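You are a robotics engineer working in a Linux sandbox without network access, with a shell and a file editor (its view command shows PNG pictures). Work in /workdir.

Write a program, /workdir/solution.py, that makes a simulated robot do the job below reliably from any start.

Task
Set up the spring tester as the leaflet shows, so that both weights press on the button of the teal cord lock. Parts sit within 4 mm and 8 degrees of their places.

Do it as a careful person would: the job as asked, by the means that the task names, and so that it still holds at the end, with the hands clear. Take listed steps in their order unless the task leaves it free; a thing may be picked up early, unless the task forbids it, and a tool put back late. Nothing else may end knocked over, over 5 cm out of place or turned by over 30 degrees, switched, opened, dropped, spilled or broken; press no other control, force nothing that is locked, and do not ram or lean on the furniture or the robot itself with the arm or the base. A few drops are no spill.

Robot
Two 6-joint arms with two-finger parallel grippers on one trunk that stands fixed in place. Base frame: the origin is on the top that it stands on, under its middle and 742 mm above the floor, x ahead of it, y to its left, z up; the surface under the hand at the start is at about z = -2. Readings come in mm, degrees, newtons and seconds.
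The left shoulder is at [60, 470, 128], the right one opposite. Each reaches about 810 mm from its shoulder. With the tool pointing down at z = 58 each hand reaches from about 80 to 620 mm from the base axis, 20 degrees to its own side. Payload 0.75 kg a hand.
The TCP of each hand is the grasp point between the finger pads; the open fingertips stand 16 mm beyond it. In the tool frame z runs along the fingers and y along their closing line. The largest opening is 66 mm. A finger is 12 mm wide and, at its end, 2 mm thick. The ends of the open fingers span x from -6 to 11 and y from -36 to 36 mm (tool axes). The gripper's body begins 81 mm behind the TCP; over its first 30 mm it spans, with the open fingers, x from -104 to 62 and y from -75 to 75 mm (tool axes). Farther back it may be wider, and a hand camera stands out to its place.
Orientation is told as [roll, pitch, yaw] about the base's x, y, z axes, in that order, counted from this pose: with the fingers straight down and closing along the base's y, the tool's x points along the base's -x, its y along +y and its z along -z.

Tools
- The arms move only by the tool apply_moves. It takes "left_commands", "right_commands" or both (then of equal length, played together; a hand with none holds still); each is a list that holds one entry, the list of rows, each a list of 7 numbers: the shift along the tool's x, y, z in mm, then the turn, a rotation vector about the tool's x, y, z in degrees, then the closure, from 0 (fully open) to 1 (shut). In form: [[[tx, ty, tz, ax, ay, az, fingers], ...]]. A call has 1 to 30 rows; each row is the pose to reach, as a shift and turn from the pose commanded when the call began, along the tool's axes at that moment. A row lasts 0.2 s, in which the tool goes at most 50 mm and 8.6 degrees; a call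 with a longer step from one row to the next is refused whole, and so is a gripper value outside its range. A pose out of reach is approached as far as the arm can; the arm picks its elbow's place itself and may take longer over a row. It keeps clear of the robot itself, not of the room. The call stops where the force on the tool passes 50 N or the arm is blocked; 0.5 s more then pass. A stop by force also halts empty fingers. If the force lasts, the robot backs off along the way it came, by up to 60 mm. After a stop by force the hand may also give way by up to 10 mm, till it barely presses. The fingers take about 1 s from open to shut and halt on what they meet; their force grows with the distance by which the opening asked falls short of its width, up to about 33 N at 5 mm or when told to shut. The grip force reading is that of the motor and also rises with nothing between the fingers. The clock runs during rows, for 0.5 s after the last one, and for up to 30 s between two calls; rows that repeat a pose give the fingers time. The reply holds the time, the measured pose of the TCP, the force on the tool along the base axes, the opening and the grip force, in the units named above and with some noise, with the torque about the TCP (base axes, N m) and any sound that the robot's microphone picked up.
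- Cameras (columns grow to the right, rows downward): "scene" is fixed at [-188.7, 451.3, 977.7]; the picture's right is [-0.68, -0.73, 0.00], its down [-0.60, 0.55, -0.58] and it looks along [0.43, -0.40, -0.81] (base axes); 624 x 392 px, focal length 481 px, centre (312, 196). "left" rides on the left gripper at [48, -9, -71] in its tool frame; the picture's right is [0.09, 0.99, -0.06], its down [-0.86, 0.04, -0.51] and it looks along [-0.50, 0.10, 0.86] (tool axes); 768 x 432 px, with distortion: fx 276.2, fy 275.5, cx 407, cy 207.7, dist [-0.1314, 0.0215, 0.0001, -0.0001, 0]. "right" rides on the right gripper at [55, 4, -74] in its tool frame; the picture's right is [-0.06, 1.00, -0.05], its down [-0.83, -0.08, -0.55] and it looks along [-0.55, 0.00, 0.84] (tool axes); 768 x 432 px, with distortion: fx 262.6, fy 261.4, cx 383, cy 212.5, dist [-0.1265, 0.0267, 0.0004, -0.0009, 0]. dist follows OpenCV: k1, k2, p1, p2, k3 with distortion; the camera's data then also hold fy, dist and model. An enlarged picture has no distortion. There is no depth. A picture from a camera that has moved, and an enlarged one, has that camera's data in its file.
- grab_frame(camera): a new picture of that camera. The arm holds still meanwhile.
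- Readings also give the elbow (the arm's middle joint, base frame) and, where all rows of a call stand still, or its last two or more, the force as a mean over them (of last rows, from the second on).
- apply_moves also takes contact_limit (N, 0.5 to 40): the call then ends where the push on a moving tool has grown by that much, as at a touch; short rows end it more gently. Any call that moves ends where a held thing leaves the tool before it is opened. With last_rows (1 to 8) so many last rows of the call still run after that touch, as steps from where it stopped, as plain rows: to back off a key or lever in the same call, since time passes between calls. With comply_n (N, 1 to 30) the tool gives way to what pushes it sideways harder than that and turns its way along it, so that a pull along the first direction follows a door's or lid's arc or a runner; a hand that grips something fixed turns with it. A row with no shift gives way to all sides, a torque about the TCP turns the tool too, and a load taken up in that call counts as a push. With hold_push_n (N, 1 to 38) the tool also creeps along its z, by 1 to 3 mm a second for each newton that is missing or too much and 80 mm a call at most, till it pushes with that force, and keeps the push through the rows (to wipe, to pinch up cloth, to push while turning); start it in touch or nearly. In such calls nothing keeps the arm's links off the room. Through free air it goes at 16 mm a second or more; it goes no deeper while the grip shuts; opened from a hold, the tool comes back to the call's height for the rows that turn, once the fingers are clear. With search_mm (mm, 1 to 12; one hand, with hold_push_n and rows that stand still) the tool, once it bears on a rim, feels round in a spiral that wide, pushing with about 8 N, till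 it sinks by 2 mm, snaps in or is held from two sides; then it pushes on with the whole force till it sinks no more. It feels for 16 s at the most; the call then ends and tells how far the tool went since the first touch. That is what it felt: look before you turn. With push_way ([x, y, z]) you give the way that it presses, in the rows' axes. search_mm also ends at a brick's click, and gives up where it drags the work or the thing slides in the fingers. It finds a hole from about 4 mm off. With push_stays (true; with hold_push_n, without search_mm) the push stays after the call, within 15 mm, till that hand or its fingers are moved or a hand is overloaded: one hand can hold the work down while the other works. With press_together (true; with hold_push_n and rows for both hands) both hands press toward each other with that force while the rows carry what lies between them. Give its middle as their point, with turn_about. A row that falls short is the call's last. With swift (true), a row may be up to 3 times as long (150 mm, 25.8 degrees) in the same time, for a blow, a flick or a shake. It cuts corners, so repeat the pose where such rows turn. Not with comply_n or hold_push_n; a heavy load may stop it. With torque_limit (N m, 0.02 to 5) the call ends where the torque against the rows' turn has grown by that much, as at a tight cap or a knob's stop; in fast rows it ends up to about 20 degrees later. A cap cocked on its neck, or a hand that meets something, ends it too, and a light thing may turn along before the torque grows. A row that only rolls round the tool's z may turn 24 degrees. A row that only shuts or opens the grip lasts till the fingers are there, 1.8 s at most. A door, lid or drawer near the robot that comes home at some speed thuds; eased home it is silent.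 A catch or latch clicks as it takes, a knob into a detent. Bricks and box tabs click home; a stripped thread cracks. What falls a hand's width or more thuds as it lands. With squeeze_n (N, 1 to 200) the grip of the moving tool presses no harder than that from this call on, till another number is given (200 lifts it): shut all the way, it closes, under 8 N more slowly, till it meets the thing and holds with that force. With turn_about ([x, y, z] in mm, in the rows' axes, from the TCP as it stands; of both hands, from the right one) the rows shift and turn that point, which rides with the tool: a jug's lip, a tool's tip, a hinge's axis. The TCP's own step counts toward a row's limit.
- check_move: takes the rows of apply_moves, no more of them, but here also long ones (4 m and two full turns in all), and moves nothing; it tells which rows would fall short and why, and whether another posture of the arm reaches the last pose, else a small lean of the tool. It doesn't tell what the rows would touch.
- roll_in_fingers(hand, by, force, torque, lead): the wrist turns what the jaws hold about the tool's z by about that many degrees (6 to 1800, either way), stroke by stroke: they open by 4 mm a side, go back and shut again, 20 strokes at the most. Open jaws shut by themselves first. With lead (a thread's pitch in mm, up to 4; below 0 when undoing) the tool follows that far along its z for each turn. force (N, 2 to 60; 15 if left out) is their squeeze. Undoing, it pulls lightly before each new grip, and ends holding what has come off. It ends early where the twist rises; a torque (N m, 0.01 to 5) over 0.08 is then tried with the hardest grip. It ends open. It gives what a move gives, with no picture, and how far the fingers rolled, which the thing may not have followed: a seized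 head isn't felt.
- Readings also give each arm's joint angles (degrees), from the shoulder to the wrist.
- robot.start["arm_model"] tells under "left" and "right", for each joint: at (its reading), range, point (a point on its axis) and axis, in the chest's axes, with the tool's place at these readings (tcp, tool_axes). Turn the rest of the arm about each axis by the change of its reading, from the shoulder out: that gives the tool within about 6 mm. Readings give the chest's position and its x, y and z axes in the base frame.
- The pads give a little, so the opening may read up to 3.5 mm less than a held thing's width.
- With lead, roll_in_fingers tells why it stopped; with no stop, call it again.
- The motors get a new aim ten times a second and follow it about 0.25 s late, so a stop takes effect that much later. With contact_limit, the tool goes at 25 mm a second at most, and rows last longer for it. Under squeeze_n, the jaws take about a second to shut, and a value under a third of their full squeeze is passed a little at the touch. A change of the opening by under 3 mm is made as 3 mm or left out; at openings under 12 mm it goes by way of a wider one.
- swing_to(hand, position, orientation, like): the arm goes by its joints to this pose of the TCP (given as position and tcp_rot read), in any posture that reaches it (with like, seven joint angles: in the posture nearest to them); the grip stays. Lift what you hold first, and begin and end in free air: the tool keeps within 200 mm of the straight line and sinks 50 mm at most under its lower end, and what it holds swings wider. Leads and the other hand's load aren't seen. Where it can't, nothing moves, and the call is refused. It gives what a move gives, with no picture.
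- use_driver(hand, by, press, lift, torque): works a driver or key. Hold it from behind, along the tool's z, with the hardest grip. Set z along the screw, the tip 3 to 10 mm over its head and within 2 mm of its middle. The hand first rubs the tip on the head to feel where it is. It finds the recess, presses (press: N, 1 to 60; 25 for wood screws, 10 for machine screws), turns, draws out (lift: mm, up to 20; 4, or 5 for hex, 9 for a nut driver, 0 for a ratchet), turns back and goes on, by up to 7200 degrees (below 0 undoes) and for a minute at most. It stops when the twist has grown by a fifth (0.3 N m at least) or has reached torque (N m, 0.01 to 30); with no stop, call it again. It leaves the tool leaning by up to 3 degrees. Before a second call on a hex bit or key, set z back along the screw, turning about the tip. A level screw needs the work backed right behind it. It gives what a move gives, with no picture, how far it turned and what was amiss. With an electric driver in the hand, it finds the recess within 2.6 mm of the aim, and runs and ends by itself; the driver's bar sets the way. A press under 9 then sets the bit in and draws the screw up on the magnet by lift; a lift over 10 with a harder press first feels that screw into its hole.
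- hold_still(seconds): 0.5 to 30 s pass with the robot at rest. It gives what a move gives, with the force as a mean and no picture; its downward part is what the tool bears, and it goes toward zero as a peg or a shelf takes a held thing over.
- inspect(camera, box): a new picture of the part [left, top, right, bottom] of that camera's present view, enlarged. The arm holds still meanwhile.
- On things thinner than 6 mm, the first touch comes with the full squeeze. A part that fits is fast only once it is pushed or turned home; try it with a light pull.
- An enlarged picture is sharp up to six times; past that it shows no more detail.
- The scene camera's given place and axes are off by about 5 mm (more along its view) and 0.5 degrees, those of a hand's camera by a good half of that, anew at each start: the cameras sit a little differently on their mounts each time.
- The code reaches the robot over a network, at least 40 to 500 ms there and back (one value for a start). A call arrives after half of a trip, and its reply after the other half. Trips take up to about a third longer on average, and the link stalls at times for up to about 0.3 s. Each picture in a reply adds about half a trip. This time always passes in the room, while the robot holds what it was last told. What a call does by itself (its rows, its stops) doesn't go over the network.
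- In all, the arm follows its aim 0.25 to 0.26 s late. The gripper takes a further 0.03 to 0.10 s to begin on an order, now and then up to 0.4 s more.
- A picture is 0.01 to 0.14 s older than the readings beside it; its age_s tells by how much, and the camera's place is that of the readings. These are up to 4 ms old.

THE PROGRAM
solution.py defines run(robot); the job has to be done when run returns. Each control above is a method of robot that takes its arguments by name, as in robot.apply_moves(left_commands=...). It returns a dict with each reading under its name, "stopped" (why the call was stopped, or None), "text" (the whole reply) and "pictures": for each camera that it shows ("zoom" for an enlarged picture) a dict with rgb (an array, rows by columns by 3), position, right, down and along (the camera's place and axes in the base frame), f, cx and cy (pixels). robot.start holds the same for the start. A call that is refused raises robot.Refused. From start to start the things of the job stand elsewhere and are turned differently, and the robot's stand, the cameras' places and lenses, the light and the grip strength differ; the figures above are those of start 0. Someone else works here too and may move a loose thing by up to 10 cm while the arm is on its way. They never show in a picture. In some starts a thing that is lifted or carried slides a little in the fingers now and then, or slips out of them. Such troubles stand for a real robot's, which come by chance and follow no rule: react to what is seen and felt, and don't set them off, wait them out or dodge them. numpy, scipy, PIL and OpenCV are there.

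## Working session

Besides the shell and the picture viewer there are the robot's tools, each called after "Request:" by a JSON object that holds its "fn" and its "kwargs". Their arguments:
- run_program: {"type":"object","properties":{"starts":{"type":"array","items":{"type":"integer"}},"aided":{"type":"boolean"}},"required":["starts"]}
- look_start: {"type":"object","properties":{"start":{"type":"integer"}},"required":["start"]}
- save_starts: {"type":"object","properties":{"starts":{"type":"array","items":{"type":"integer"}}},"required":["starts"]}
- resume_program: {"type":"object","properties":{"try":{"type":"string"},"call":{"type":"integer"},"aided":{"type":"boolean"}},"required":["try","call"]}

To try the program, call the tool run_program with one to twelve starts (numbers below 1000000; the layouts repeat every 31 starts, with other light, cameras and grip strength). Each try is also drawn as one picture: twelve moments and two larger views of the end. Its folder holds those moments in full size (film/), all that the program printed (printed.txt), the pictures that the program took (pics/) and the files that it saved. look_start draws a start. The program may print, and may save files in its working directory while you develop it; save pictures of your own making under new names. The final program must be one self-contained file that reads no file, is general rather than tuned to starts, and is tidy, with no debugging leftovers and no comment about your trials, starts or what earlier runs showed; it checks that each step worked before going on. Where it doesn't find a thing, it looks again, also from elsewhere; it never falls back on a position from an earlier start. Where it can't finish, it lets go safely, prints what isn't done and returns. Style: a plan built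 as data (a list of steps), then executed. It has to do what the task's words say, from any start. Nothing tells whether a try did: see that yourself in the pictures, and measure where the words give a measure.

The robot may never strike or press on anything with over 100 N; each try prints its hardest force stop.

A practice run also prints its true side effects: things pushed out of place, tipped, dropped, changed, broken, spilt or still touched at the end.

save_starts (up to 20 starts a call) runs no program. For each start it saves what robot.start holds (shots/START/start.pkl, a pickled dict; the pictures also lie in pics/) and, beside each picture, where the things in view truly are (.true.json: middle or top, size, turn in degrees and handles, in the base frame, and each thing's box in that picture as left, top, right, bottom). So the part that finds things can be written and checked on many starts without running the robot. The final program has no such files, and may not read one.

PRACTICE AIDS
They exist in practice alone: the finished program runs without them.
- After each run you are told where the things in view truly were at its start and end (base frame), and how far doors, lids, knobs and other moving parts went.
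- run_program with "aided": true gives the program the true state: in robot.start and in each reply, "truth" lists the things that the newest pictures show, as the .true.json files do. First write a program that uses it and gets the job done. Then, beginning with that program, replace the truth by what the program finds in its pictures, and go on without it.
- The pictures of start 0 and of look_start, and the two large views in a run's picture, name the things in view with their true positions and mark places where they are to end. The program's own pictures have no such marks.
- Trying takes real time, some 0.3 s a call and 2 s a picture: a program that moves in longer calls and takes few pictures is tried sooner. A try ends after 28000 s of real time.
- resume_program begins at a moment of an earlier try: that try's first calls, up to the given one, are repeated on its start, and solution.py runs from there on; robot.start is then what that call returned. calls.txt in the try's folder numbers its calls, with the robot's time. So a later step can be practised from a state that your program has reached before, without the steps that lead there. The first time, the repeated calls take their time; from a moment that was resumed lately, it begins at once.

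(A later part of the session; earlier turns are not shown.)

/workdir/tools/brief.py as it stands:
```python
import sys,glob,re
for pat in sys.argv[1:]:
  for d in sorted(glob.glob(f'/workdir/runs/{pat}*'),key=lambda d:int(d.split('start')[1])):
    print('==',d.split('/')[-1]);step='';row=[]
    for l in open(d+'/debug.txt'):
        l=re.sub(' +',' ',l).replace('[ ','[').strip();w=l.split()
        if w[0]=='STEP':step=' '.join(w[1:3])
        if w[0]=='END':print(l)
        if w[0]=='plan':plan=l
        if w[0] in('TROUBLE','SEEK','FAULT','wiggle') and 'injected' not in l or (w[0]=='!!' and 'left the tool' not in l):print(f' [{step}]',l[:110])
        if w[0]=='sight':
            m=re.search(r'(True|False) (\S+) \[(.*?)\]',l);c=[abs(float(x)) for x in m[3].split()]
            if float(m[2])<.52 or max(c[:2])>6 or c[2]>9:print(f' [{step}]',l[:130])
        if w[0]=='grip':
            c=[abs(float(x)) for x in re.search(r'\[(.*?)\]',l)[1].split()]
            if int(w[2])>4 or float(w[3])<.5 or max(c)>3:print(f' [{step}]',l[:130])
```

```bash
cd /workdir; python3 tools/brief.py 015
```

```text
== 015_start8
 [nest into] sight 158 nest False 0.04 [0.9 -0.58 0.93 0.02 0. -0.01] at [328.4 157.6 6.6] z[0.02 -0.01 1. ] err [-27.6 -40.4 2.6]
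 [nest into] SEEK nest
 [nest into] FAULT nest end [0.75 3.84 0. ]
 [nest into] SEEK nest
 [cord lock] FAULT cord lock start [1.13 -0.44 0. ]
 [cord lock] SEEK cord lock
 [first post] FAULT post end [-1.09 3.43 0. ]
 [first post] SEEK post
 [second post] sight 396 rack False 0.22 [1.15 -0.86 2.17 -0.25 -0.13 -0.13] at [181.3 198.4 8.2] z[-0. 0. 1.] err [-7.7 -8.6 1.2]
 [second post] FAULT post end [-0.11 0.45 0. ]
 [second post] SEEK post
 [bridge onto] TROUBLE 435 no hand can get at the bridge
 [bridge onto] TROUBLE 436 no hand can get at the bridge
 [bridge onto] TROUBLE 437 no hand can get at the bridge
 [bridge onto] TROUBLE 438 no hand can get at the bridge
 [bridge onto] FAULT bridge start [3.85 -2.39 0. ]
 [bridge onto] SEEK bridge
 [push rod] FAULT push rod end [-0.01 0.88 0. ]
 [push rod] SEEK push rod
 [first weight] sight 613 weight True 0.51 [3. 3.16 1.62 -0.7 -0.03 -0.03] at [328.7 -156.9 6.5] z[-0. -0.01 1. ] err [2.7 8.1 1.5]
 [first weight] FAULT weight end [0.76 2.23 0. ]
 [first weight] SEEK weight
 [first weight] grip 674 67 0.43 [0.02 -0.19 0.37 0.59 -0.09 -0.04] 43.6 at [209.6 -205.3 38.7] z[-0.01 -0.01 1. ] err [2.6 7.7 1.7]
 [first weight] sight 678 push rod True 0.33 [-1.82 -2.63 -1.8 0.49 1.49 0. ] at [224.4 59.7 84.8] z[0.03 -0.01 1. ] err [-2.6 1.7 5.8]
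 [first weight] wiggle 695 [0.4 -0.58 1.34] [-1.1, -4.6, -3.4]
 [first weight] wiggle 697 [-0.63 -1.99 2.74] [-4.1, -13.2, -5.9]
 [first weight] TROUBLE 699 the weight caught on the rim
 [first weight] sight 703 push rod True 0.35 [2.45 4.43 -0.38 0.67 -0.79 -0.01] at [226.8 64.2 84.5] z[0.01 -0.03 1. ] err [-0.2 6.2 6.5]
 [first weight] grip 704 4 0.49 [0.29 -0.06 -0.56 0.1 0.34 -0.01] 43.6 at [238.2 79.1 152. ] z[0.03 -0. 1. ] err [-0.8 7.1 3. ]
 [first weight] wiggle 717 [0.36 -0.74 1.57] [-1.8, -7.8, -5.1]
 [first weight] wiggle 719 [-1.88 -0.35 1.59] [-0.9, -1.1, -2.9]
 [first weight] TROUBLE 721 the weight caught on the rim
 [first weight] sight 725 push rod True 0.36 [0.27 -0.38 -0.09 -0.29 0.15 0. ] at [227.1 63.8 84.4] z[0.02 -0.02 1. ] err [0.1 5.8 6.4]
 [first weight] wiggle 743 [-0.63 -1.04 2.55] [-3.1, -12.6, -6.3]
 [first weight] wiggle 745 [0.26 -0.82 1.41] [-2.8, -9.9, -4.1]
 [first weight] TROUBLE 747 the weight caught on the rim
 [first weight] sight 753 push rod True 0.43 [-1.46 -5.04 -4.66 -0.52 -0.81 -0. ] at [225.6 58.8 79.7] z[0. -0.01 1. ] err [-1.4 0.8 1.7]
 [first weight] wiggle 771 [-0.75 0.46 1.01] [-1.4, -2.0, -2.9]
 [first weight] wiggle 775 [-1.15 1.84 0.76] [2.5, 8.8, 1.6]
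 [first weight] TROUBLE 778 the weight caught on the rim
 [first weight] sight 782 push rod True 0.4 [0.96 4.32 2.75 0.89 0.27 0. ] at [226.6 63.1 82.5] z[0.01 -0.03 1. ] err [-0.4 5.1 4.5]
 [first weight] wiggle 795 [-0.8 -0.02 1.6 ] [0.0, -0.3, -2.0]
 [first weight] wiggle 798 [-0.79 -0.9 1.04] [-1.2, -3.7, -2.3]
 [first weight] sight 811 push rod True 0.43 [0.3 -2.28 2.27 1.06 -0.78 -0.01] at [226.9 60.8 84.7] z[-0.01 -0.05 1. ] err [-1.1 5.8 7.7]
 [second weight] TROUBLE 861 no hand can get at the weight
 [second weight] TROUBLE 862 no hand can get at the weight
 [second weight] TROUBLE 863 no hand can get at the weight
 [second weight] TROUBLE 863 no hand can get at the weight
 [second weight] TROUBLE 863 no hand can get at the weight
 [second weight] TROUBLE 863 no hand can get at the weight
 [second weight] TROUBLE 863 no hand can get at the weight
END call 865 t 1860.9 cpu 245
== 015_start9
 [nest into] TROUBLE 162 the right arm stopped: stopped in row 8 (right hand): the held thing left the tool; the commanded 
 [nest into] SEEK nest
 [nest into] FAULT nest end [2.52 -3.09 0. ]
 [nest into] SEEK nest
 [cord lock] FAULT cord lock end [-0.17 0.4 0. ]
 [cord lock] SEEK cord lock
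 [cord lock] sight 226 cord lock True 0.37 [0.03 -1.43 3.33 0.08 0.1 0.4 ] at [119.4 49.1 4.3] z[0.78 -0.62 -0.01] err [-6.6 -0.9 2.3]
 [cord lock] TROUBLE 234 the cord lock can't be made out in the fingers
 [first post] FAULT post start [0.72 -1.7 0. ]
 [first post] SEEK post
 [first post] SEEK post
 [first post] SEEK post
 [first post] sight 691 rack True 0.5 [-2.04 -0.3 1.76 -0.03 -0.6 1.02] at [194.3 212.6 10.2] z[-0.03 0.09 1. ] err [-3.7 7.6 2.2]
 [first post] SEEK post
 [second post] sight 754 rack True 0.49 [-0.09 -1.5 1.1 0.35 -1.67 0. ] at [193.8 210.4 7.9] z[-0.03 0.16 0.99] err [-4.2 5.4 -0.1]
 [second post] FAULT post start [3.17 3.76 0. ]
 [second post] SEEK post
 [bridge onto] TROUBLE 873 no hand can get at the bridge
 [bridge onto] TROUBLE 874 no hand can get at the bridge
 [bridge onto] FAULT bridge end [0.36 -0.49 0. ]
 [bridge onto] SEEK bridge
 [bridge onto] TROUBLE 909 no hand can get at the bridge
 [bridge onto] TROUBLE 909 no hand can get at the bridge
 [bridge onto] TROUBLE 909 no hand can get at the bridge
 [bridge onto] TROUBLE 909 no hand can get at the bridge
END call 911 t 1327.3 cpu 363
== 015_start10
 [nest into] FAULT nest end [-1.69 -3.16 0. ]
 [nest into] SEEK nest
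 [cord lock] grip 205 4 0.6 [2.65 0.24 -4.73 -0.03 -3. -0.04] 9.9 at [418.9 40.6 33. ] z[-0.68 -0.73 0.03] err [6.9 9.6 0. ]
 [cord lock] FAULT cord lock start [-0.37 -1.77 0. ]
 [cord lock] SEEK cord lock
 [first post] FAULT post end [2.92 1.37 0. ]
 [first post] SEEK post
 [bridge onto] FAULT bridge start [1.09 -1.36 0. ]
 [bridge onto] SEEK bridge
 [push rod] FAULT push rod start [3.88 -1.35 0. ]
 [push rod] SEEK push rod
 [first weight] grip 530 67 0.44 [-0.82 0.56 -0.69 -0.03 0.18 0. ] 43.4 at [60. -115. 39.7] z[-0.01 -0.02 1. ] err [12. -4. -0.3]
 [first weight] FAULT weight start [0.54 -1.17 0. ]
 [first weight] SEEK weight
 [second weight] FAULT weight end [1.1 -1.78 0. ]
 [second weight] SEEK weight
 [second weight] grip 637 4 0.48 [0.78 -0.15 -0.5 0. -0.39 -0. ] 43.4 at [406.2 54.4 38.4] z[-0.01 -0.02 1. ] err [7.2 8.4 0.4]
 [second weight] sight 640 push rod True 0.43 [2.39 -0.84 2.83 0.45 -1.13 0. ] at [314.6 137. 88.9] z[-0.03 -0.01 1. ] err [2.6 7. 4.9]
 [second weight] sight 660 push rod False -0.02 [6.31 -3.17 1.63 0.93 3.17 0.02] at [320.9 133.8 90.5] z[0.02 -0.02 1. ] err [-1.1 7.8 8.5]
 [second weight] sight 661 weight False 0.11 [2.81 -0.69 3.74 0.61 -0.89 0.02] at [316.6 136.2 115.1] z[-0.05 -0.02 1. ] err [-7.4 11.2 29.1]
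 [second weight] sight 664 weight False 0.17 [3.24 -2.02 0.52 -0.36 -0.18 -0.32] at [317.1 134.8 111.9] z[-0.04 0. 1. ] err [-6.9 9.8 25.9]
 [second weight] SEEK weight
 [second weight] sight 702 push rod False 0.03 [0.38 1.56 0.52 -0.37 -0.56 -0. ] at [314.9 138.5 89.4] z[-0.04 0. 1. ] err [-7.1 12.5 7.4]
 [second weight] SEEK base
 [second weight] sight 709 push rod False 0.09 [5.77 0.08 2.32 -0.29 -1.68 -0.01] at [320.2 137.6 91.7] z[-0.06 -0. 1. ] err [-1.8 11.6 9.7]
 [second weight] SEEK base
 [second weight] sight 716 push rod False 0.33 [8.31 -3.81 -0.39 -0.97 0.09 -0. ] at [323.7 133.3 89.1] z[-0.02 0.01 1. ] err [1.7 7.3 7.1]
 [second weight] SEEK base
 [second weight] TROUBLE 720 the push rod is not where it is seen from afar
 [second weight] sight 723 push rod False 0.15 [-3.12 3.35 2.91 -0.78 -0.24 -0.01] at [311.2 140.8 92.4] z[-0.03 0.01 1. ] err [-10.8 14.8 10.4]
 [second weight] SEEK base
 [second weight] sight 735 push rod False 0.15 [5.79 -3.35 3.09 -1.22 -2.64 -0.01] at [320.8 133.9 92.8] z[-0.07 0.02 1. ] err [-1.2 7.9 10.8]
 [second weight] SEEK base
 [second weight] sight 747 push rod False 0.19 [7.89 -4.53 2.11 -0.61 -0.93 -0. ] at [323.1 132.8 91. ] z[-0.04 0.02 1. ] err [1.1 6.8 9. ]
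 [second weight] SEEK base
 [second weight] TROUBLE 757 the push rod is not where it is seen from afar
 [second weight] sight 760 push rod False 0.23 [7.45 -4.86 2.43 -0.43 -0.55 -0. ] at [322.9 132.4 91.4] z[-0.03 0.01 1. ] err [0.9 6.4 9.4]
 [second weight] SEEK base
 [second weight] sight 767 push rod False 0.25 [6.73 -5.06 0.86 0.25 -1. 0. ] at [323.3 132.4 89.5] z[-0.03 -0.01 1. ] err [1.3 6.4 7.5]
 [second weight] SEEK base
 [second weight] sight 775 push rod False 0.21 [6.98 -4.82 -0.18 0.33 -0.76 0. ] at [323.5 132.7 88.6] z[-0.02 -0.01 1. ] err [1.5 6.7 6.6]
 [second weight] SEEK base
 [second weight] TROUBLE 779 the push rod is not where it is seen from afar
 [second weight] sight 782 push rod False 0.23 [6.65 -4.83 0.07 0.18 -0.8 0. ] at [323.3 132.7 88.7] z[-0.02 -0.01 1. ] err [1.3 6.7 6.7]
 [second weight] SEEK base
 [second weight] sight 790 push rod False 0.2 [6.82 -3.83 -4.34 0.75 -0.66 -0. ] at [324.5 132.6 85.9] z[-0. -0.03 1. ] err [2.5 6.6 3.9]
 [second weight] SEEK base
 [second weight] sight 797 push rod False 0.25 [8.68 -4.26 -1.12 0.1 -0.27 -0. ] at [326.4 132.2 89.1] z[-0. -0.02 1. ] err [4.4 6.2 7.1]
 [second weight] SEEK base
 [second weight] TROUBLE 801 the push rod is not where it is seen from afar
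 [second weight] sight 804 push rod False 0.18 [7.28 -3.54 -2.84 -0.71 -0.32 -0. ] at [324.8 133.3 87.2] z[-0.01 -0. 1. ] err [2.8 7.3 5.2]
 [second weight] SEEK base
 [second weight] sight 856 push rod False 0.18 [8.18 -2.59 -2.04 -1.5 -0.11 -0. ] at [324.7 133.1 86.2] z[-0.01 0.01 1. ] err [2.7 7.1 4.2]
 [second weight] SEEK base
 [second weight] sight 864 push rod False 0.16 [8.63 -3.09 -2.36 -0.52 -0.68 -0. ] at [324.7 133.1 86.4] z[-0.03 -0. 1. ] err [2.7 7.1 4.4]
 [second weight] SEEK base
 [second weight] TROUBLE 868 the push rod is not where it is seen from afar
 [second weight] sight 871 push rod False 0.16 [8.95 -3.68 -2.48 -0.75 -0.11 -0. ] at [324.9 133.1 86.4] z[-0.03 0. 1. ] err [2.9 7.1 4.4]
 [second weight] SEEK base
 [second weight] sight 882 push rod False 0.1 [9.2 -3.21 -1.4 -0.15 -1.27 -0.01] at [320.1 132.2 94. ] z[-0.1 -0.03 0.99] err [-1.9 6.2 12. ]
 [second weight] SEEK base
 [second weight] sight 892 push rod False 0.11 [6.25 -1.31 0.21 -1.48 -0.13 -0.02] at [320.1 135.4 91. ] z[-0.05 0.03 1. ] err [-1.9 9.4 9. ]
 [second weight] SEEK base
 [second weight] TROUBLE 899 the push rod is not where it is seen from afar
 [lay the] grip 902 4 0.48 [-0.09 -0.11 0.15 -0.4 -0.19 0.05] 43.6 at [219.3 8. 33.1] z[-0.01 -0. 1. ] err [8.3 2. 0.1]
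END call 914 t 1373.7 cpu 190
== 015_start11
 [nest into] FAULT nest start [-2.15 2.65 0. ]
 [nest into] SEEK nest
 [first post] FAULT post end [-1.03 1.35 0. ]
 [first post] SEEK post
 [bridge onto] FAULT bridge start [-3.47 -3.47 0. ]
 [bridge onto] SEEK bridge
 [push rod] FAULT push rod end [0.3 -0.14 0. ]
 [push rod] SEEK push rod
 [first weight] FAULT weight start [-0.27 1.71 0. ]
 [first weight] SEEK weight
 [second weight] FAULT weight end [4.07 0.09 0. ]
 [second weight] SEEK weight
 [second weight] sight 659 push rod False 0.06 [-10.31 1.99 -2.41 1.5 1.84 0.02] at [249.1 -76.6 84.9] z[0. -0.04 1. ] err [0.1 -2.6 -0.1]
 [second weight] SEEK base
 [second weight] sight 667 push rod False 0.23 [-9.54 1.51 -0.93 -0.31 1.9 0.01] at [250.5 -75.8 86.9] z[0.01 -0.02 1. ] err [1.5 -1.8 1.9]
 [second weight] SEEK base
 [second weight] sight 675 push rod False 0.24 [-9.85 3.28 -0.87 -1.14 1.52 -0. ] at [250.4 -75.7 86.5] z[-0. 0.01 1. ] err [1.4 -1.7 1.5]
 [second weight] SEEK base
 [second weight] TROUBLE 679 the push rod is not where it is seen from afar
 [second weight] sight 682 push rod False 0.04 [0.43 0.46 1.84 -0.69 -2.23 -0.01] at [261.4 -79. 89. ] z[-0.05 -0.01 1. ] err [12.4 -5. 4. ]
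 [second weight] SEEK base
 [second weight] sight 696 push rod False 0.2 [-8.62 1.83 -1.43 0.74 -0.93 0.01] at [250.3 -75.5 85.5] z[-0.07 -0.02 1. ] err [1.3 -1.5 0.5]
 [second weight] SEEK base
 [second weight] sight 710 push rod False 0.2 [-8.62 1.77 -2.14 0.19 -0.62 0. ] at [250.3 -75.5 84.6] z[-0.06 -0.01 1. ] err [1.3 -1.5 -0.4]
 [second weight] SEEK base
 [second weight] TROUBLE 721 the push rod is not where it is seen from afar
 [second weight] sight 724 push rod False 0.21 [-9.14 1.87 0.15 1.34 -0.01 0.02] at [250.2 -75.4 86.8] z[-0.05 -0.03 1. ] err [1.2 -1.4 1.8]
 [second weight] SEEK base
 [second weight] sight 753 push rod False 0.04 [-1.84 -3.52 -3.97 0.57 0.92 0.01] at [258.3 -80.7 82.5] z[-0.01 -0.04 1. ] err [9.3 -6.7 -2.5]
 [second weight] SEEK base
 [second weight] sight 760 push rod False 0.07 [-3.51 6.76 -0.28 0.92 -0.99 -0. ] at [256.2 -70.7 87.4] z[-0.04 -0.05 1. ] err [7.2 3.3 2.4]
 [second weight] SEEK base
 [second weight] TROUBLE 764 the push rod is not where it is seen from afar
 [second weight] sight 767 push rod False 0.07 [-3.24 3.66 -2.41 0.31 -0.31 -0. ] at [256.6 -73.7 85.3] z[-0.03 -0.03 1. ] err [7.6 0.3 0.3]
 [second weight] SEEK base
 [second weight] sight 788 push rod False 0.04 [-4.38 -1.27 -2.29 -1.43 -0.3 -0.02] at [254.3 -78.7 86.6] z[-0.05 0.02 1. ] err [5.3 -4.7 1.6]
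 [second weight] SEEK base
 [second weight] sight 823 push rod True 0.46 [-8.29 5.29 0.52 2. -0.88 0.06] at [247.2 -73.1 82.6] z[-0.14 -0.02 0.99] err [-1.8 0.9 -2.4]
 [second weight] TROUBLE 823 the push rod is not where it is seen from afar
 [second weight] sight 827 push rod False 0.28 [-0.65 2.75 0.7 1.72 1.24 0.06] at [246.5 -70.4 83.3] z[-0.12 -0.05 0.99] err [-2.5 3.6 -1.7]
 [second weight] SEEK base
 [second weight] sight 834 push rod True 0.34 [-6.83 2.11 -2.54 1.83 1.11 0.04] at [245. -70.7 84.9] z[-0.05 -0.09 1. ] err [-4. 3.3 -0.1]
 [second weight] wiggle 853 [-3.18 1.64 -0.08] [-0.3, 0.6, -1.7]
 [second weight] wiggle 856 [-3.83 3.03 0.77] [-0.3, 3.5, 0.6]
 [second weight] TROUBLE 859 the weight caught on the rim
 [second weight] sight 863 push rod False 0.27 [1.57 -0.95 -1.53 2.42 2.29 0.08] at [246.5 -71.7 83.4] z[-0.01 -0.13 0.99] err [-1.5 -1.7 0.4]
 [second weight] SEEK base
 [second weight] sight 870 push rod False 0.28 [1.08 -0.39 -1.59 2.32 2.01 0.07] at [246.6 -71.7 83.3] z[-0.01 -0.13 0.99] err [-1.4 -1.7 0.3]
 [second weight] SEEK base
 [second weight] sight 877 push rod False 0.26 [0.9 -0.28 -1.29 1.02 2.56 0.07] at [246.1 -71.6 83.4] z[-0. -0.11 0.99] err [-1.9 -1.6 0.4]
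 [second weight] SEEK base
 [second weight] TROUBLE 881 the push rod is not where it is seen from afar
END call 897 t 1503.2 cpu 224
```

```bash
cd /workdir && wc -l src/*.py && cat src/a_geom.py src/b_arm.py
```

```text
   97 src/a_geom.py
  210 src/b_arm.py
  190 src/c_shapes.py
  167 src/d_vision.py
  196 src/e_world.py
  472 src/f_job.py
 1332 total
"""Sets up the spring tester: nest, cord lock, two posts, bridge, push rod and two weights.

Units are mm, degrees and newtons. A pose is a 4 x 4 matrix in the base frame.
"""
import itertools
from collections import namedtuple
from dataclasses import dataclass, replace
from functools import cached_property

import cv2
import numpy as np
from scipy.optimize import least_squares
from scipy.spatial import ConvexHull
from scipy.spatial.transform import Rotation

# ---------------------------------------------------------------- geometry

X, Y, Z = np.eye(3)
TOOL_DOWN = np.diag([-1.0, 1.0, -1.0])
norm = np.linalg.norm


class Trouble(Exception):
    """A step did not work out."""


def unit(v):
    return v / (norm(v, axis=-1, keepdims=True) + 1e-12)


def turn(vector):
    return cv2.Rodrigues(np.radians(np.asarray(vector, float)))[0]


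def turn_vector(matrix):
    return Rotation.from_matrix(matrix[..., :3, :3]).as_rotvec(degrees=True)


def turns_about(axis, angles):
    """Rotation matrices about coordinate axis 0, 1 or 2, for an array of angles."""
    c, s = np.cos(np.radians(angles)), np.sin(np.radians(angles))
    out = np.zeros(np.shape(angles) + (3, 3))
    i, j = (axis + 1) % 3, (axis + 2) % 3
    out[..., axis, axis] = 1
    out[..., i, i], out[..., j, j], out[..., i, j], out[..., j, i] = c, c, -s, s
    return out


def frame(axes=np.eye(3), origin=(0, 0, 0)):
    out = np.zeros(np.broadcast_shapes(np.shape(axes)[:-2], np.shape(origin)[:-1]) + (4, 4))
    out[..., :3, :3], out[..., :3, 3], out[..., 3, 3] = axes, origin, 1
    return out


def shift(vector):
    return frame(origin=vector)


def nudge(six):
    return frame(turn(six[3:]), six[:3])


def as_six(pose):
    return np.concatenate([pose[..., :3, 3], turn_vector(pose)], -1)


def inverse(pose):
    return np.linalg.inv(pose)


def carry(pose, points):
    return np.asarray(points) @ pose[:3, :3].T + pose[:3, 3]


def angle_between(a, b):
    return np.degrees(np.arccos(np.clip((unit(a) * unit(b)).sum(-1), -1, 1)))


def swing(a, b):
    """The smallest turn that takes direction a to direction b."""
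    return turn(unit(np.cross(a, b)) * angle_between(a, b))


def heading(v):
    return np.degrees(np.arctan2(v[..., 1], v[..., 0]))


def box(xs, ys, zs):
    return np.stack(np.meshgrid(xs, ys, zs, indexing="ij"), -1).reshape(-1, 3).astype(float)


def between(a, b, count):
    """Poses on the straight way from a (left out) to b."""
    step = as_six(inverse(a) @ b)
    return np.array([a @ nudge(step * k / count) for k in range(1, count + 1)])


# ---------------------------------------------------------------- arms

WIDEST = 66.0
FLANGE = np.array([[0.0, 0, 1], [0, 1, 0], [-1, 0, 0]])
STIFFNESS = np.array([0.9, 2.4, 2.6, 1.5, 1.5, 0.25])  # N m per degree that a joint lags
SAG = 0.14  # degrees of lag per N m of the arm's own weight
FRICTION = np.array([0.25, 0.15, 0.15, 0.1, 0.13, 0.3])  # degrees of lag without load
LOAD_FRICTION = 0.07  # and per N m of load
LOWEST, HIGHEST = np.array([[-130, -125, 14, -150, 14, -168], [130, -11, 150, 150, 122, 168]])


class Arm:
    """One arm. `q` holds the motors' angles; `offsets` turns them into the links' true angles."""

    def __init__(self, robot, side):
        self.robot, self.side = robot, side
        model = robot.start["arm_model"][side]
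        points = np.array(model["point"] + [model["tcp"]]) + robot.start["chest position"]
        self.shoulder = points[1]
        self.lengths = norm(np.diff(points[[1, 3, 5, 7]], axis=0), axis=1)
        self.offsets = np.zeros(6)
        self.factors = np.tile([0.0, 1.1, 1.0, 0.85], (6, 1))  # for each joint, of the terms of its lag
        self.doubts = np.tile(np.diag([0.1, 0.3, 0.2, 0.3]) ** 2, (6, 1, 1))
        self.take(robot.start)
        self.lens = robot.start["pictures"][side]
        self.told_mount = inverse(self.chain(self.q)[0]) @ camera_pose(self.lens)
        self.mount = self.told_mount
        self.command = None
        self.resting = False
        self.closure = 0.0
        self.load = 0.0
        self.green = np.array([-0.15, -0.15, 5.2])  # the table's tint in this hand's camera

    def chain(self, q):
        """The tool's pose, and a point and the axis of each joint."""
        q = np.asarray(q, float)
        axes, place, points, directions = np.eye(3), self.shoulder + 0 * q[..., :3], [], []
        for joint, (axis, length) in enumerate(zip((2, 1, 1, 0, 1, 0), (0, *self.lengths[:2], 0, 0, self.lengths[2]))):
            axes = axes @ turns_about(axis, q[..., joint])
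            points.append(place)
            directions.append(axes[..., axis])
            place = place + length * axes[..., 0]
        return frame(axes @ FLANGE, place), np.stack(points, -2), np.stack(directions, -2)

    def angles(self, pose):
        """Link angles for tool poses; the elbow's is 0 where a pose is out of reach."""
        upper, fore, hand = self.lengths
        wrist = pose[..., :3, 3] - hand * pose[..., :3, 2] - self.shoulder
        waist = heading(wrist)
        bend = np.arccos(np.clip(((wrist ** 2).sum(-1) - upper ** 2 - fore ** 2) / (2 * upper * fore), -1, 1))
        lift = -np.degrees(np.arctan2(wrist[..., 2], norm(wrist[..., :2], axis=-1))
                           + np.arctan2(fore * np.sin(bend), upper + fore * np.cos(bend)))
        bend = np.degrees(bend)
        rest = np.swapaxes(turns_about(2, waist) @ turns_about(1, lift + bend), -1, -2) @ pose[..., :3, :3] @ FLANGE.T
        wrists = np.degrees([np.arctan2(rest[..., 1, 0], -rest[..., 2, 0]), np.arccos(np.clip(rest[..., 0, 0], -1, 1)),
                             np.arctan2(rest[..., 0, 1], rest[..., 0, 2])])
        return np.stack([waist, lift, bend, *wrists], -1)

    def tool(self, q=None):
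        return self.chain((self.q if q is None else q) + self.offsets)[0]

    def solve(self, pose):
        return self.angles(pose) - self.offsets

    def body(self, q, hand):
        """Centres and radii of balls that fill the arm, and of the `hand` balls that ride with the tool."""
        pose, points, axes = self.chain(q + self.offsets)
        upper, fore = points[:, 2:3] - self.shoulder, points[:, 3:4] - points[:, 2:3]
        spine = 0.96 * upper - 0.19 * np.cross(axes[:, 1:2], upper)  # the upper arm is cranked
        centres = [self.shoulder + spine * np.c_[[0.5, 0.75, 1]], points[:, 2:3] + fore * np.c_[np.linspace(0, 1, 6)],
                   hand[:, :3] @ np.swapaxes(pose[:, :3, :3], 1, 2) + pose[:, None, :3, 3]]
        return np.concatenate(centres, 1), np.concatenate([[30] * 3, [38] * 6, hand[:, 3]])

    def raised(self, q, height, inward=0.0):
        """A posture like q, with the tool at least that high and drawn toward the shoulder."""
        pose = self.tool(q)
        pose[2, 3] = max(pose[2, 3], height)
        wrist = pose[:3, 3] - self.lengths[2] * pose[:3, 2] - self.shoulder
        excess = norm(wrist[:2]) - np.sqrt(max(595 ** 2 - wrist[2] ** 2, 1))
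        pose[:2, 3] -= unit(wrist[:2]) * max(inward, excess)
        return np.clip(self.solve(pose), LOWEST, HIGHEST)

    def window(self, points=None):
        """The box in the camera's picture that holds the points, or the whole picture."""
        size = np.array(np.shape(self.lens["rgb"])[1::-1])
        if points is None:
            return [0, 0, *size.tolist()]
        local = carry(inverse(self.tool() @ self.mount), points)
        flat = np.clip(local[:, :2] / np.maximum(local[:, 2:], 1), -2, 2)
        square, (k1, k2) = (flat ** 2).sum(1, keepdims=True), self.lens.get("dist", (0, 0))[:2]
        pixels = np.clip(flat * (1 + k1 * square + k2 * square ** 2) * self.lens["f"] + (self.lens["cx"], self.lens["cy"]), 0, size)
        extent = size * max(*np.ptp(pixels, axis=0) / size, 1 / 6)
        corner = np.clip((pixels.min(0) + pixels.max(0) - extent) / 2, 0, size - extent)
        return np.concatenate([corner, corner + extent]).astype(int).tolist()

    def torques(self, q, force, point=(0, 0, 0)):
        """Joint torques (N m) of a force on a point given in the tool's frame."""
        pose, points, axes = self.chain(q)
        lever = (pose @ np.append(point, 1))[..., None, :3] - points
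        return (axes * np.cross(lever, force)).sum(-1) / 1000

    def own_weight(self, q):
        pose, points, axes = self.chain(q)
        total = self.torques(q, -9.8 * Z, (-9, 0, -120))
        for joint, weight in ((1, 7.8), (2, 7.4)):
            lever = points[..., joint:joint + 2, :].mean(-2, keepdims=True) - points
            total = total + (axes * np.cross(lever, -weight * Z)).sum(-1) / 1000 * (np.arange(6) <= joint)
        return total

    def take(self, reply):
        axes = Rotation.from_euler("xyz", reply[self.side + "_tcp_rot"], degrees=True).as_matrix() @ TOOL_DOWN
        self.q = self.angles(frame(axes, reply[self.side + "_position"]))
        self.opening = reply[self.side + "_gripper_width"]
        self.reply = reply

    def lags(self, q, ways):
        """The terms by which each joint trails its aim: a constant, friction, its own weight and the load."""
        weight, burden = self.own_weight(q), self.torques(q, -self.load * Z)
        rub = FRICTION + LOAD_FRICTION * abs(weight + burden)
        return np.stack([np.ones_like(rub), rub * ways, -SAG * weight, -burden / STIFFNESS], -1)

    def learn(self, target, ways):
        """Refines the lags' factors, with a Kalman filter, from where a move through free air has ended."""
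        terms = self.lags(target, ways) * abs(ways)[:, None]
        self.doubts[:, 0, 0] += 0.025 ** 2
        spread = (self.doubts @ terms[..., None])[..., 0]
        gain = spread / ((spread * terms).sum(1, keepdims=True) + 0.15 ** 2)
        self.factors += gain * np.clip(target - self.q, -0.3, 0.3)[:, None]
        self.doubts -= gain[..., None] * spread[:, None]

    def aims(self, path, ways=0.0, press=0.0):
        """Poses to command so that soft, rubbing joints come to `path`, going their `ways`."""
        push = np.reshape(press, (-1, 1)) * self.torques(path, -Z) / STIFFNESS
        return self.chain(path + (self.lags(path, ways) * self.factors).sum(-1) + push)[0]

    def synchronise(self):
        """Rows count from the commanded pose, so give the arm a known one where it stands."""
        aim = self.aims(self.q[None])[0]
        self.take(self.robot.swing_to(
            hand=self.side, position=aim[:3, 3].tolist(), like=self.reply[self.side + "_joint angles"],
            orientation=Rotation.from_matrix(aim[:3, :3] @ TOOL_DOWN).as_euler("xyz", degrees=True).tolist()))
        self.command = aim

    def send(self, aims, closures=None, **options):
        if self.command is None:
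            self.synchronise()
        self.resting = False
        closures = np.full(len(aims), self.closure) if closures is None else closures
        for first in range(0, len(aims), 30):
            part = slice(first, first + 30)
            rows = np.column_stack([as_six(inverse(self.command) @ aims[part]), closures[part]])
            self.take(self.robot.apply_moves(**{self.side + "_commands": [rows.tolist()]}, **options))
            self.command, self.closure = aims[part][-1], closures[part][-1]
            if self.reply["stopped"]:
                self.command = None
                raise Trouble(f"the {self.side} arm stopped: {self.reply['stopped']}")

    def come_to_rest(self):
        for _ in range(6):
            if not self.resting:
                before = self.tool()
                self.take(self.robot.hold_still(seconds=0.5))
                self.resting = norm((self.tool() - before)[:3, 3]) < 0.7

    def follow(self, path, press=0.0, free=False):
        """Runs through joint angles, a row for each, and then takes the strain off the joints."""
        steps = np.diff(np.vstack([self.q, path]), axis=0)
        moving = np.cumsum(abs(steps[::-1]), 0)[::-1] > 0.04
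        ways = np.sign(steps) * (moving | (abs(steps).sum(0) > 0.3))
        press = np.broadcast_to(press, len(path))
        self.send(self.aims(np.vstack([path, path[-1], path[-1]]), np.vstack([ways, ways[-1], 0 * ways[-1]]),
                            np.append(press, [press[-1], 0])))
        if free:
            self.learn(path[-1], ways[-1])

    def glide(self, way):
        """Runs along closely spaced postures, starting and ending gently."""
        poses = self.tool(way)
        steps = as_six(inverse(poses[:-1]) @ poses[1:])
        effort = np.cumsum([0, *np.max([norm(steps[:, :3], axis=1) / 24, norm(steps[:, 3:], axis=1) / 4.5,
                                        abs(np.diff(way, axis=0)).max(1) / 6], 0)])
        marks = effort[-1] * (1 - np.cos(np.linspace(0, np.pi, int(effort[-1]) + 3)[1:])) / 2
        self.follow(np.column_stack([np.interp(marks, effort, joint) for joint in way.T]), free=True)

    def line(self, goal, step=15.0, **options):
        start = self.tool()
        gap = as_six(inverse(start) @ goal)
        count = int(np.ceil(max(norm(gap[:3]) / step, norm(gap[3:]) / 5, 1)))
        self.follow(self.solve(between(start, goal, count)), **options)

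    def settle(self, goal, within=0.6, points=((0, 0, 14),), tries=6):
        """Steps toward a pose until some points of the tool are that close, height counting less."""
        target = self.solve(goal)
        for _ in range(tries):
            if norm((carry(self.tool(), points) - carry(goal, points)) * (1, 1, 0.5), axis=1).max() < within:
                break
            self.follow(target[None], free=True)

    def fingers(self, opening, rows=1, **options):
        """Opens or shuts the fingers over so many rows and waits for them."""
        closures = np.linspace(1 - min(self.opening / WIDEST, 1), 1 - opening / WIDEST, rows + 1)[1:]
        closures = np.clip(np.append(closures, [closures[-1]] * 2), 0, 1)
        self.send(np.repeat(self.aims(self.q[None]), len(closures), 0), closures, **options)


def camera_pose(picture):
    axes = np.column_stack([picture["right"], picture["down"], picture["along"]])
    return frame(Rotation.from_matrix(axes).as_matrix(), picture["position"])
```

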